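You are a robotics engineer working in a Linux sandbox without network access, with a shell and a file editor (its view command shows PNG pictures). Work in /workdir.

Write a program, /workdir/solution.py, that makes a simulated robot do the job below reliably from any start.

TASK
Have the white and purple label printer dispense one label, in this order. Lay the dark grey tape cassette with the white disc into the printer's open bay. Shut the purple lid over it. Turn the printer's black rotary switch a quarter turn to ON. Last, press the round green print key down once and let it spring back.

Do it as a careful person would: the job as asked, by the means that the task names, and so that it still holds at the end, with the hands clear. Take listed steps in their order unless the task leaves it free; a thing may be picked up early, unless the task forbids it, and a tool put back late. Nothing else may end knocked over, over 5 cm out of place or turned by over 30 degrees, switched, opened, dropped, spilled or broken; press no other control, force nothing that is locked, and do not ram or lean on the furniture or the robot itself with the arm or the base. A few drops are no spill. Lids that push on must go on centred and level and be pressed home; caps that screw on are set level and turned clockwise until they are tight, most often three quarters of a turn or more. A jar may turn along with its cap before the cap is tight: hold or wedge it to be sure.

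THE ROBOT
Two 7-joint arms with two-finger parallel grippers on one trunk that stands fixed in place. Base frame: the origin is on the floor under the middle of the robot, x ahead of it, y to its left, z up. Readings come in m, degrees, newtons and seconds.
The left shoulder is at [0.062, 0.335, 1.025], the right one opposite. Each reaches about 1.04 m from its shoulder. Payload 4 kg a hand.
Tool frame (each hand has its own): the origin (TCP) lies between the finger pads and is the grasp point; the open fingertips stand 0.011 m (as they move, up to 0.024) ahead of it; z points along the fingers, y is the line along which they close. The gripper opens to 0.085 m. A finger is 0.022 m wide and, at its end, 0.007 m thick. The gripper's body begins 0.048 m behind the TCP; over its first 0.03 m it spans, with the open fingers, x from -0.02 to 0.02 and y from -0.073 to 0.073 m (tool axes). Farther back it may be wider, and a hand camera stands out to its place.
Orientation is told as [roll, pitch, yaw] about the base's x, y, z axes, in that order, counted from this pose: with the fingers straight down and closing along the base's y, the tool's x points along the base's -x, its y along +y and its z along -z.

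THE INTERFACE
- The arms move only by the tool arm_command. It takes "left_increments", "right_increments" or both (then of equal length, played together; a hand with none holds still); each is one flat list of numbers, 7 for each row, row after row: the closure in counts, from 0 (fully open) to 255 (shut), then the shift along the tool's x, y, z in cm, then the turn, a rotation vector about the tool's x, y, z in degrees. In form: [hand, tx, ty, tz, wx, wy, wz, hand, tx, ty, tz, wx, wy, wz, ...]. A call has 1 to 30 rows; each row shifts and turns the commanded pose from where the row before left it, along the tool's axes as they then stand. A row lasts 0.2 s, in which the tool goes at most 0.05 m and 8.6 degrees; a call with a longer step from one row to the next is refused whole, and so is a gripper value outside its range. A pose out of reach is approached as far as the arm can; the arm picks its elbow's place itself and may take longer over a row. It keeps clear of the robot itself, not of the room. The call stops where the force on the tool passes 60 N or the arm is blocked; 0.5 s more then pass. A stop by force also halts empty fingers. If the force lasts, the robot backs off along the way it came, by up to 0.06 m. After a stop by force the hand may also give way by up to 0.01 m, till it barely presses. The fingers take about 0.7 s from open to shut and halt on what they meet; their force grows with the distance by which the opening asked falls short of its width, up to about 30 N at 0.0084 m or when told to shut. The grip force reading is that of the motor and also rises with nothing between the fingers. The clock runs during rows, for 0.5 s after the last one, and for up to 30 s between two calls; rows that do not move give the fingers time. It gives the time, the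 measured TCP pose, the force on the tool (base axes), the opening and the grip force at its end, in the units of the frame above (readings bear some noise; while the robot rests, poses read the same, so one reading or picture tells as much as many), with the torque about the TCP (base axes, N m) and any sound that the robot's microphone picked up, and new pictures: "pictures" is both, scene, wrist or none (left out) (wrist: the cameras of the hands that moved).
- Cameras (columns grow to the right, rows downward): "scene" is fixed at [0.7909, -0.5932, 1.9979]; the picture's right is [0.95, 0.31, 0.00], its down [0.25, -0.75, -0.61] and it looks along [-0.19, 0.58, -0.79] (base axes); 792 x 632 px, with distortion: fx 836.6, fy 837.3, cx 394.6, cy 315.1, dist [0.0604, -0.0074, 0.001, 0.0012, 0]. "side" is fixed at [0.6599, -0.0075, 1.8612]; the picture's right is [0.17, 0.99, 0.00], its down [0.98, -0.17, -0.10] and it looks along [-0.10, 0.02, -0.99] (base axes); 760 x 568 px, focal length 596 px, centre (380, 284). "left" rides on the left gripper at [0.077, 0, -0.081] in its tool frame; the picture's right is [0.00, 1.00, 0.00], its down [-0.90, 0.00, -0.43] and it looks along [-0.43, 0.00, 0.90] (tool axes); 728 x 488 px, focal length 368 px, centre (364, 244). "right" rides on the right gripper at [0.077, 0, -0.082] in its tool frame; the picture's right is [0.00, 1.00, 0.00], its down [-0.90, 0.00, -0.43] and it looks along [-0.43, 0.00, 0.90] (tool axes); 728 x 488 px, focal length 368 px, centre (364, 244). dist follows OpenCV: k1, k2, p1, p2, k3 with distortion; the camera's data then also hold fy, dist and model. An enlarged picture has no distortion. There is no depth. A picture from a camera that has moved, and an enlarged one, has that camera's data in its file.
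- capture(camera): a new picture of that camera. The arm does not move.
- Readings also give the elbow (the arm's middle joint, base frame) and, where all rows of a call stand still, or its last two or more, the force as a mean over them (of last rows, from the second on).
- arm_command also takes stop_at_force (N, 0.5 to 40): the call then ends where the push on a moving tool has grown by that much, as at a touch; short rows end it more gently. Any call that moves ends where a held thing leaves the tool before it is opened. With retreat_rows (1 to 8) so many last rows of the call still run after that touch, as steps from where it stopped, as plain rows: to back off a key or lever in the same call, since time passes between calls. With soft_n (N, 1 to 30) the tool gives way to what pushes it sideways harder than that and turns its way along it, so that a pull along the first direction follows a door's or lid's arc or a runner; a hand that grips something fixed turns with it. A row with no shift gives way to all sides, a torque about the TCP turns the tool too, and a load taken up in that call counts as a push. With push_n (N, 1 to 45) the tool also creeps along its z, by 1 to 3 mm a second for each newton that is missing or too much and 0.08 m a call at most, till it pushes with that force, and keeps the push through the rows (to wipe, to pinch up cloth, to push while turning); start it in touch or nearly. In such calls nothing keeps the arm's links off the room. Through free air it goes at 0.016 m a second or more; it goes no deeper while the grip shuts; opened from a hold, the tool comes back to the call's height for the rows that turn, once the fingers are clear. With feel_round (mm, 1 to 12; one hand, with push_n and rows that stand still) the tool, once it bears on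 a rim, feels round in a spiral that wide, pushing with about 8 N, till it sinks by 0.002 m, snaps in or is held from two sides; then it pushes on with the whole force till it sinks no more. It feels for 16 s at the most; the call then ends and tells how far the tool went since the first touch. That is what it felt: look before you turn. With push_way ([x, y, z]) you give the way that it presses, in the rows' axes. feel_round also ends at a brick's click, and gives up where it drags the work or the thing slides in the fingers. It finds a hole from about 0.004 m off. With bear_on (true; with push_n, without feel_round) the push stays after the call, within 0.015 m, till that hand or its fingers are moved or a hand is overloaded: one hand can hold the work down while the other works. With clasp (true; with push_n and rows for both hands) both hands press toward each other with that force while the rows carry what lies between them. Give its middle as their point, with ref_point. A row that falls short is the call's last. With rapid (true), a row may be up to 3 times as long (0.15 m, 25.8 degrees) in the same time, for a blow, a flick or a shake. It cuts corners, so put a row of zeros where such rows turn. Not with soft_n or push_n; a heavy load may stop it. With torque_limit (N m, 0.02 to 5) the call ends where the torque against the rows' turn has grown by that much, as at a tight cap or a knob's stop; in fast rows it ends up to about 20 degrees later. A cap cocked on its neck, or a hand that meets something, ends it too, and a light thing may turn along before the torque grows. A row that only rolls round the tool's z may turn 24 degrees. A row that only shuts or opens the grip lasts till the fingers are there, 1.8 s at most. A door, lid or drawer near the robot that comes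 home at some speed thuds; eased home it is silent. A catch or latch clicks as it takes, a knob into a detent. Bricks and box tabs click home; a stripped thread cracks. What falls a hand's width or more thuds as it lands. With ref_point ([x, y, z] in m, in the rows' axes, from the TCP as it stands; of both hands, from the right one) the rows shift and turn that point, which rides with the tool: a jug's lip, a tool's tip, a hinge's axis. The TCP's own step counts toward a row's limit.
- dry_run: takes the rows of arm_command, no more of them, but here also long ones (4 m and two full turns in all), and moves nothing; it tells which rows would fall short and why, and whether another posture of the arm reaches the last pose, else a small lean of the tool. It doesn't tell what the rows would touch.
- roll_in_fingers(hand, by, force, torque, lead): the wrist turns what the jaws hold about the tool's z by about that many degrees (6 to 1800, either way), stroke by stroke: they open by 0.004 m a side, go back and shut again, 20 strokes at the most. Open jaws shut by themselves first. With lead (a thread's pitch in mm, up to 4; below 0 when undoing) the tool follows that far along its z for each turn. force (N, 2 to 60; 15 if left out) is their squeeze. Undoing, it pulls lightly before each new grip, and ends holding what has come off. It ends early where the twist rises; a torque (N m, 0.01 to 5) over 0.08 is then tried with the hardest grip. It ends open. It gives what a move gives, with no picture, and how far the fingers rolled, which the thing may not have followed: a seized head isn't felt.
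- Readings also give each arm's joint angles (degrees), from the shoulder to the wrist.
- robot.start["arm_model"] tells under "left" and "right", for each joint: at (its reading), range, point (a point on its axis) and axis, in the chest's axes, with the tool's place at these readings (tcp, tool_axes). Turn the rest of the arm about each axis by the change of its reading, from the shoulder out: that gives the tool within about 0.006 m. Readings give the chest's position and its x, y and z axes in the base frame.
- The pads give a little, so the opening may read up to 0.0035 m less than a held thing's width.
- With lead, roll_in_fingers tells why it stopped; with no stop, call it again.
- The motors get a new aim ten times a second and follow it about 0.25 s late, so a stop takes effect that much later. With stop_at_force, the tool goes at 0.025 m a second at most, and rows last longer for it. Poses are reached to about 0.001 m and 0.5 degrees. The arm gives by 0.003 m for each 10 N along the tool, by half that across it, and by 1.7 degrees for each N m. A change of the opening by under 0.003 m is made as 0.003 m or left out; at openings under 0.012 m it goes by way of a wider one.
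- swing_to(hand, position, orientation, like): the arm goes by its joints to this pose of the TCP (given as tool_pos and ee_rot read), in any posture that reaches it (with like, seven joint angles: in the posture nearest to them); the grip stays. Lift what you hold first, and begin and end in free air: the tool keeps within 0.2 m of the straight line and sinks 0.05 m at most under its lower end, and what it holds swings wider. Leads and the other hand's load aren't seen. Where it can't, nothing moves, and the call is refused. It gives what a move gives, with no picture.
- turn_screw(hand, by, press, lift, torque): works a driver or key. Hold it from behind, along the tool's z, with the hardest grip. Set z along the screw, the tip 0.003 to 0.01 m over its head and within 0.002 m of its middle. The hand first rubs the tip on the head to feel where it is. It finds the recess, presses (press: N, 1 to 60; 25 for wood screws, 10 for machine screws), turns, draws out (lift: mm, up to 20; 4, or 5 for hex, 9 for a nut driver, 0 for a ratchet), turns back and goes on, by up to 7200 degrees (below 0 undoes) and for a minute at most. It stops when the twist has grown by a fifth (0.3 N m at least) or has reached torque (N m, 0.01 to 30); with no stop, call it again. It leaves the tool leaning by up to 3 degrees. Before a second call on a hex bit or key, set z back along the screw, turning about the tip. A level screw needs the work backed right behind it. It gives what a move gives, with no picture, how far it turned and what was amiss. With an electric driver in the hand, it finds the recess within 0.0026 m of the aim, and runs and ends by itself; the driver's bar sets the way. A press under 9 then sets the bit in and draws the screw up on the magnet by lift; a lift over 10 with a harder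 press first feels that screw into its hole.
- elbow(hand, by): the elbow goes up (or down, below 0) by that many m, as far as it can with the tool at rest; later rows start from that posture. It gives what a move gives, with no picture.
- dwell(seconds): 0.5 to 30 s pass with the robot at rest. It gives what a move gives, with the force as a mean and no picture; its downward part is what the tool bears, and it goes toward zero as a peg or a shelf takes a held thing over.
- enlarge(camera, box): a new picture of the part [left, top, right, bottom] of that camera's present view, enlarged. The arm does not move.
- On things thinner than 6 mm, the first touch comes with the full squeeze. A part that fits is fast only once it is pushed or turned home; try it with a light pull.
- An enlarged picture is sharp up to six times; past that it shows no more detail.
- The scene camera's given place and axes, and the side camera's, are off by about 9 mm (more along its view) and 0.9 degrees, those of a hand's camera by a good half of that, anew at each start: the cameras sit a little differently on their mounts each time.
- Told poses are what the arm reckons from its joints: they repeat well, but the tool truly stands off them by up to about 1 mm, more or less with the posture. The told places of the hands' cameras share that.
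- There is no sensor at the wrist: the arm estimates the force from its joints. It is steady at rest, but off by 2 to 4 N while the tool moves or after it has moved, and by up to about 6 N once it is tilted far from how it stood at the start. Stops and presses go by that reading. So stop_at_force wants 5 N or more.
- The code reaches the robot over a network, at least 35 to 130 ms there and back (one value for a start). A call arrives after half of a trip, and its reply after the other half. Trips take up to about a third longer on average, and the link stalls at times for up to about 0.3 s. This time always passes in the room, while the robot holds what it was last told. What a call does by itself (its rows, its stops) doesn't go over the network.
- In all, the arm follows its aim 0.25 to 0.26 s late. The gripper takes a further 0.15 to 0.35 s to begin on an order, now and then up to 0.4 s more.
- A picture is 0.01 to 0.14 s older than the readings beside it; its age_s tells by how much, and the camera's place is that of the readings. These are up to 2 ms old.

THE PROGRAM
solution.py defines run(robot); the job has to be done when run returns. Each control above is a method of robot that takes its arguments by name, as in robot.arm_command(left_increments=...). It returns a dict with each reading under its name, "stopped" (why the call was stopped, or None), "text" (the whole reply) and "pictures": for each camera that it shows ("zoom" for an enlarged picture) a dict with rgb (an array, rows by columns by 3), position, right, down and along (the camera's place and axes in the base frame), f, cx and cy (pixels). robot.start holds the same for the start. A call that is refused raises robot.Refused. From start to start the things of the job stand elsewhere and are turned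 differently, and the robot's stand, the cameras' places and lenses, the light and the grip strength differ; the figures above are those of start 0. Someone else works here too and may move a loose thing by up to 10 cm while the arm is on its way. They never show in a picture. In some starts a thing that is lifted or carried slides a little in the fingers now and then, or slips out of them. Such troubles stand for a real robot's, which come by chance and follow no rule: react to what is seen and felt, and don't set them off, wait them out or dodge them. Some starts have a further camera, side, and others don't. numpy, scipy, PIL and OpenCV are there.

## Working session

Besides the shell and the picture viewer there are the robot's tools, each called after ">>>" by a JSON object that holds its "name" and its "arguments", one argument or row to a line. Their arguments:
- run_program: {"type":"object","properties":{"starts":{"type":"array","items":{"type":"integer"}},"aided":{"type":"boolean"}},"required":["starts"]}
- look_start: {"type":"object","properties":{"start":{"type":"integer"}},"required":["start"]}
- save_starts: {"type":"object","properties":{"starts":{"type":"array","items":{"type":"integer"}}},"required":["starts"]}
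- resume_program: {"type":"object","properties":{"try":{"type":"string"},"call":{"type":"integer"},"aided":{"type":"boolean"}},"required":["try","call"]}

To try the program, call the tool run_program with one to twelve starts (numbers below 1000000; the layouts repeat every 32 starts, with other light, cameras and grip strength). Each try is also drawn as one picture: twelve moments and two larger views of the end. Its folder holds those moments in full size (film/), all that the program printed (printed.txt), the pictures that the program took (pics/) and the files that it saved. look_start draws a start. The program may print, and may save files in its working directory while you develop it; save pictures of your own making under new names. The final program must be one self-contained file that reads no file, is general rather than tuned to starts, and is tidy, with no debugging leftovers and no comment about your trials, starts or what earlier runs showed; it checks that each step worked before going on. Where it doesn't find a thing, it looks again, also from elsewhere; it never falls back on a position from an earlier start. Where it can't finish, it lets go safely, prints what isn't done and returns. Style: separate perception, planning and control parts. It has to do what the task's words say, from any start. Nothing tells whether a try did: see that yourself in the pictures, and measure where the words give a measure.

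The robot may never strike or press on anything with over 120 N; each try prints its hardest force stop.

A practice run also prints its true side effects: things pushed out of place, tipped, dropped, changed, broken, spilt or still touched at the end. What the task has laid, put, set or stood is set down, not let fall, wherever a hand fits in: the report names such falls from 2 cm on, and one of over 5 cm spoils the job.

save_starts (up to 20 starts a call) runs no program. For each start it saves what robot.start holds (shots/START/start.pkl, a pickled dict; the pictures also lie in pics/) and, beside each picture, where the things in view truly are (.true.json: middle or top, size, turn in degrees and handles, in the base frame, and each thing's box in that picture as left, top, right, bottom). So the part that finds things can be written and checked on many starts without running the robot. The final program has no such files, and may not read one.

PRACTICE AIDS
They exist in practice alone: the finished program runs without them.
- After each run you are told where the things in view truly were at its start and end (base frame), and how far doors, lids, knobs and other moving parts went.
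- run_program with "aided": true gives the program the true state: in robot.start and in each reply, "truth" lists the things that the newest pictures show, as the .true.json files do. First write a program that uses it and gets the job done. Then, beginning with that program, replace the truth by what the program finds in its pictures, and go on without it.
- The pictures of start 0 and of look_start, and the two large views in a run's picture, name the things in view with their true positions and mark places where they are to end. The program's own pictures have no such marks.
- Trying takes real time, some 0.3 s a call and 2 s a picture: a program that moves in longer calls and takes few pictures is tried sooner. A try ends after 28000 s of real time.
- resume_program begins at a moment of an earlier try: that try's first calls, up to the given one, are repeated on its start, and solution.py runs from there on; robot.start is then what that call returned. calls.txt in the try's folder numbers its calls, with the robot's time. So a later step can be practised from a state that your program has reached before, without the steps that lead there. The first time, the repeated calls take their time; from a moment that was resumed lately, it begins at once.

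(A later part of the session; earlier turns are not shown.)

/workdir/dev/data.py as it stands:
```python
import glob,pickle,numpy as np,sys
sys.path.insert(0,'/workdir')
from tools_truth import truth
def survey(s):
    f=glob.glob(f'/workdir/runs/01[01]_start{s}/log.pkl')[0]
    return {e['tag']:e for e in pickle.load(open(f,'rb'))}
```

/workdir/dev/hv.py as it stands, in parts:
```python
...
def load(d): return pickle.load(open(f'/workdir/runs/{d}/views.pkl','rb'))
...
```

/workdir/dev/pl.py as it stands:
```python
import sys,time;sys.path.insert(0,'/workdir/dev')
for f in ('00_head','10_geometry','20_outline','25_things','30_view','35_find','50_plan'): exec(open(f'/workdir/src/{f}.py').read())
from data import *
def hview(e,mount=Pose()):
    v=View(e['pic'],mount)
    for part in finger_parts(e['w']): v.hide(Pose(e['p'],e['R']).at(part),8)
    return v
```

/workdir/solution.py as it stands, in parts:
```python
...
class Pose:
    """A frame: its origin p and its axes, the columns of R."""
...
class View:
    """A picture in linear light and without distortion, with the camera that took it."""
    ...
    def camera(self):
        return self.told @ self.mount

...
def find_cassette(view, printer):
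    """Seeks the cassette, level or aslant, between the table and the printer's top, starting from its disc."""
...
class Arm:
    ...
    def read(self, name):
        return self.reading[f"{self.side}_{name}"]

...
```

View /workdir/v/ends.png

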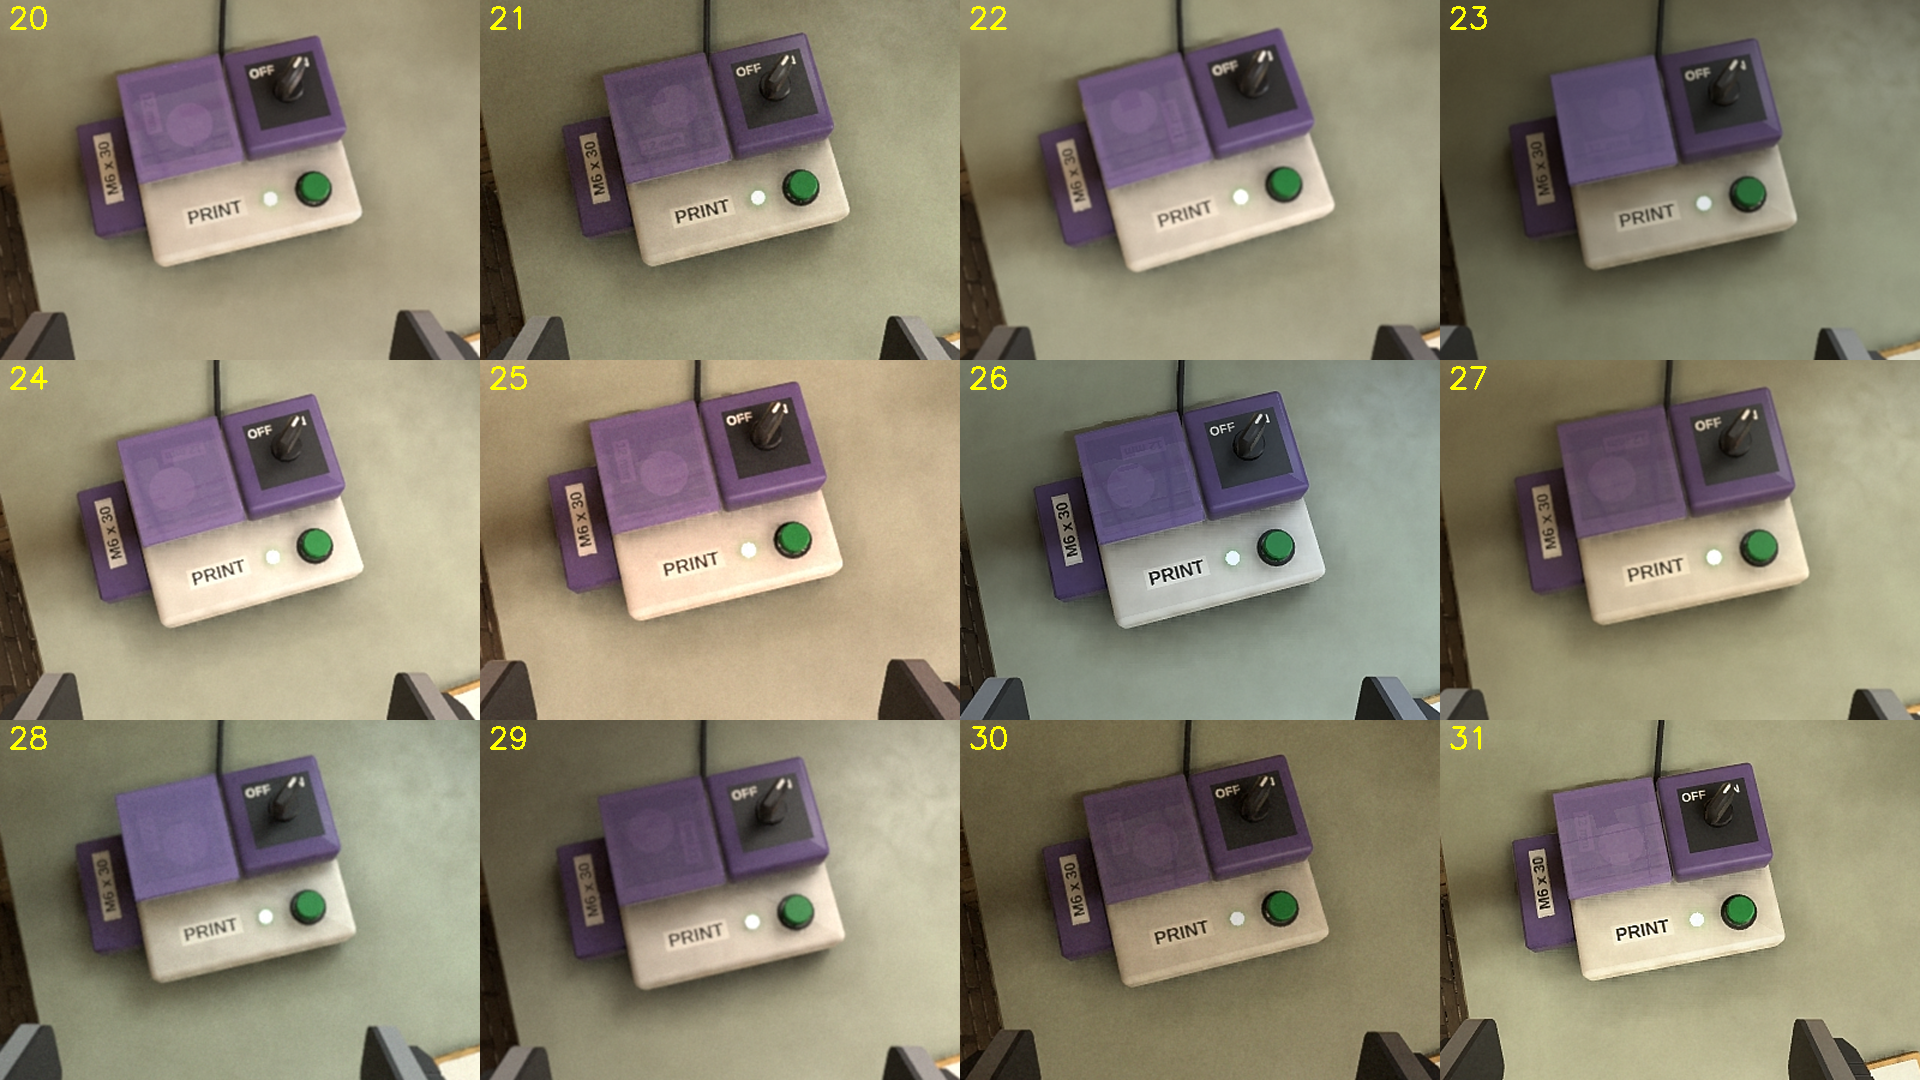

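View /workdir/runs/024_start23/film.png

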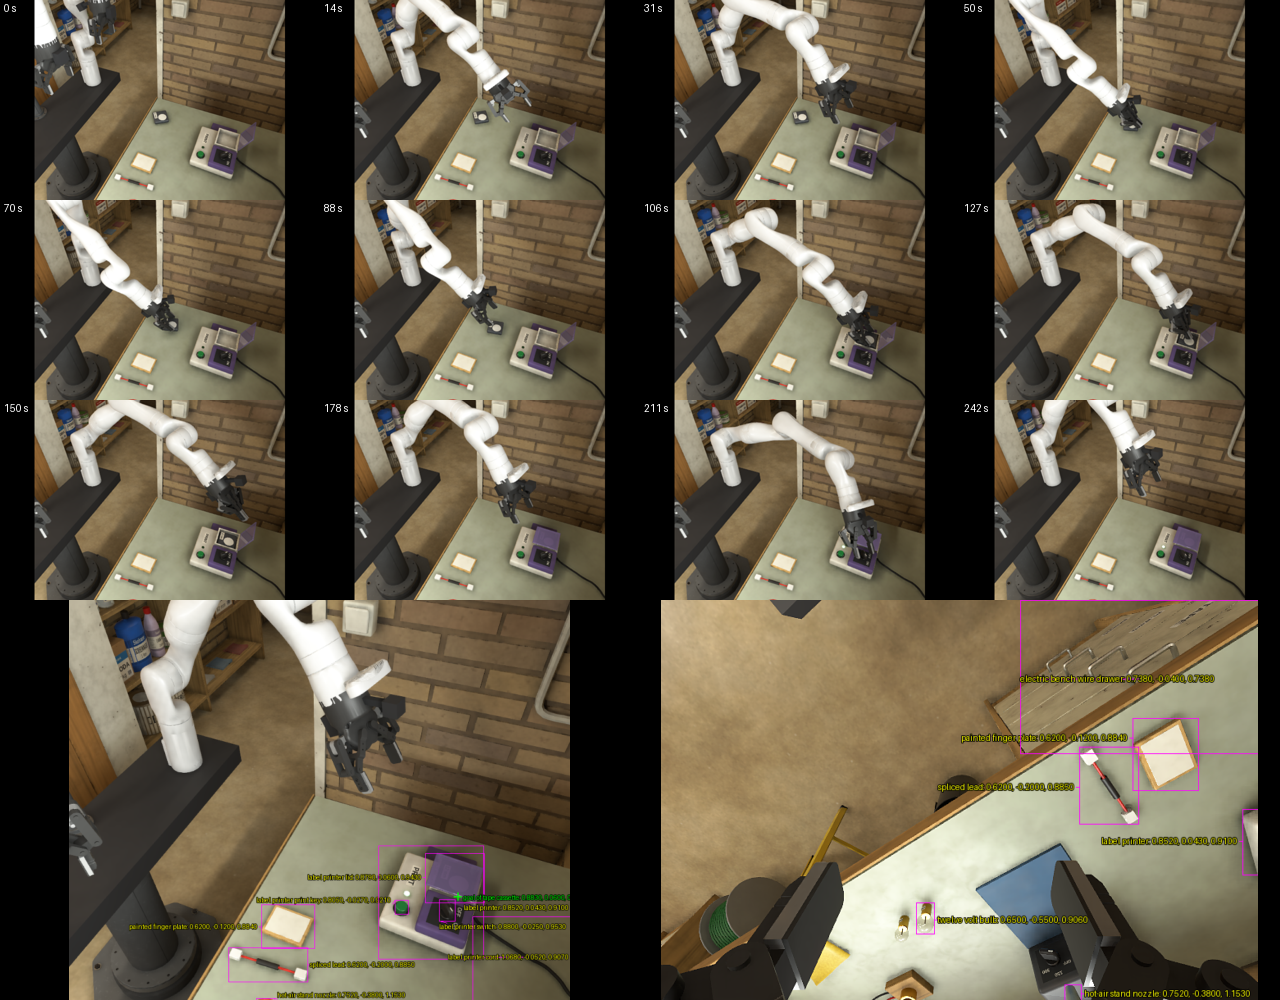

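```bash
cd /workdir/dev && cat > fin.py <<'E'
from pl import *
import glob,json
for s,py,px in ((20,.06,.83),(26,.06,.83),(28,.06,.83),(31,.11,.83),(23,.06,.88),(25,.06,.83)):
    print('start',s);P=Pose((px,py,.94));out=[]
    for p in sorted(glob.glob(f'/workdir/runs/024_start{s}/pics/*left.png'))[7:(16 if s not in (23,25) else 28)]:
        m=json.load(open(p[:-3]+'json'));m['rgb']=cv2.imread(p)[...,::-1];v=View(m);c=find_cassette(v,P)
        if c: out.append(f"{p.split('/')[-1][:3]}: {c.p.round(3).tolist()} d{np.linalg.norm(v.camera.p-c.p):.2f}")
    print('  '+' | '.join(out))
E
python3 fin.py; cd ..; cmp solution.py runs/024_start31/solution.py && echo "final file = tested file"
```

```text
start 20
  025: [0.607, 0.01, 0.889] d0.25 | 028: [0.607, 0.01, 0.89] d0.19 | 030: [0.654, 0.058, 0.889] d0.14 | 034: [0.654, 0.057, 0.89] d0.29 | 037: [0.655, 0.058, 0.889] d0.25 | 039: [0.654, 0.058, 0.89] d0.19 | 042: [0.654, 0.058, 0.89] d0.13 | 045: [0.654, 0.058, 0.908] d0.13
start 26
  025: [0.573, 0.054, 0.893] d0.25 | 028: [0.571, 0.055, 0.893] d0.18 | 030: [0.568, 0.119, 0.893] d0.14 | 039: [0.569, 0.118, 0.893] d0.25 | 041: [0.568, 0.118, 0.893] d0.18 | 044: [0.568, 0.118, 0.893] d0.13 | 048: [0.569, 0.119, 0.911] d0.13
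start 28
  029: [0.546, 0.159, 0.883] d0.26 | 031: [0.542, 0.162, 0.883] d0.19 | 040: [0.543, 0.095, 0.883] d0.27 | 043: [0.54, 0.098, 0.883] d0.19 | 045: [0.539, 0.098, 0.883] d0.14 | 049: [0.539, 0.097, 0.901] d0.14
start 31
  024: [0.732, -0.073, 0.877] d0.33 | 027: [0.731, -0.073, 0.877] d0.27 | 030: [0.667, -0.046, 0.878] d0.21 | 036: [0.67, -0.048, 0.878] d0.26 | 039: [0.667, -0.046, 0.878] d0.20
start 23
  026: [0.595, 0.11, 0.895] d0.26 | 029: [0.588, 0.108, 0.895] d0.18 | 031: [0.588, 0.108, 0.895] d0.13 | 035: [0.587, 0.109, 0.913] d0.13 | 045: [0.65, 0.09, 0.895] d0.26 | 048: [0.645, 0.089, 0.895] d0.18 | 050: [0.645, 0.089, 0.895] d0.13 | 054: [0.645, 0.089, 0.912] d0.13 | 064: [0.673, 0.083, 0.895] d0.26 | 067: [0.669, 0.082, 0.895] d0.18 | 069: [0.669, 0.081, 0.895] d0.13 | 073: [0.669, 0.082, 0.913] d0.13 | 076: [0.711, 0.067, 0.942] d0.13 | 081: [0.877, 0.067, 0.968] d0.13 | 084: [0.877, 0.067, 0.946] d0.13 | 090: [0.88, 0.067, 0.947] d0.27 | 124: [0.88, 0.067, 0.935] d0.25
start 25
  028: [0.638, 0.125, 0.899] d0.25 | 031: [0.637, 0.123, 0.9] d0.18 | 049: [0.699, 0.047, 0.916] d0.25 | 052: [0.701, 0.047, 0.915] d0.27 | 054: [0.692, 0.048, 0.914] d0.17 | 057: [0.692, 0.048, 0.917] d0.12 | 060: [0.692, 0.047, 0.935] d0.12 | 069: [0.666, 0.055, 0.902] d0.28 | 071: [0.668, 0.054, 0.899] d0.26 | 074: [0.666, 0.056, 0.9] d0.18 | 101: [0.836, 0.061, 0.949] d0.25
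final file = tested file
```

```bash
cd /workdir && md5sum solution.py /tmp/solution_final_1.py && python3 -c "import ast;ast.parse(open('solution.py').read());print('parses')" && wc -l solution.py
```

```text
c4ad6ce59a144f218724e0ffc1e11541  solution.py
c4ad6ce59a144f218724e0ffc1e11541  /tmp/solution_final_1.py
parses
1200 solution.py
```

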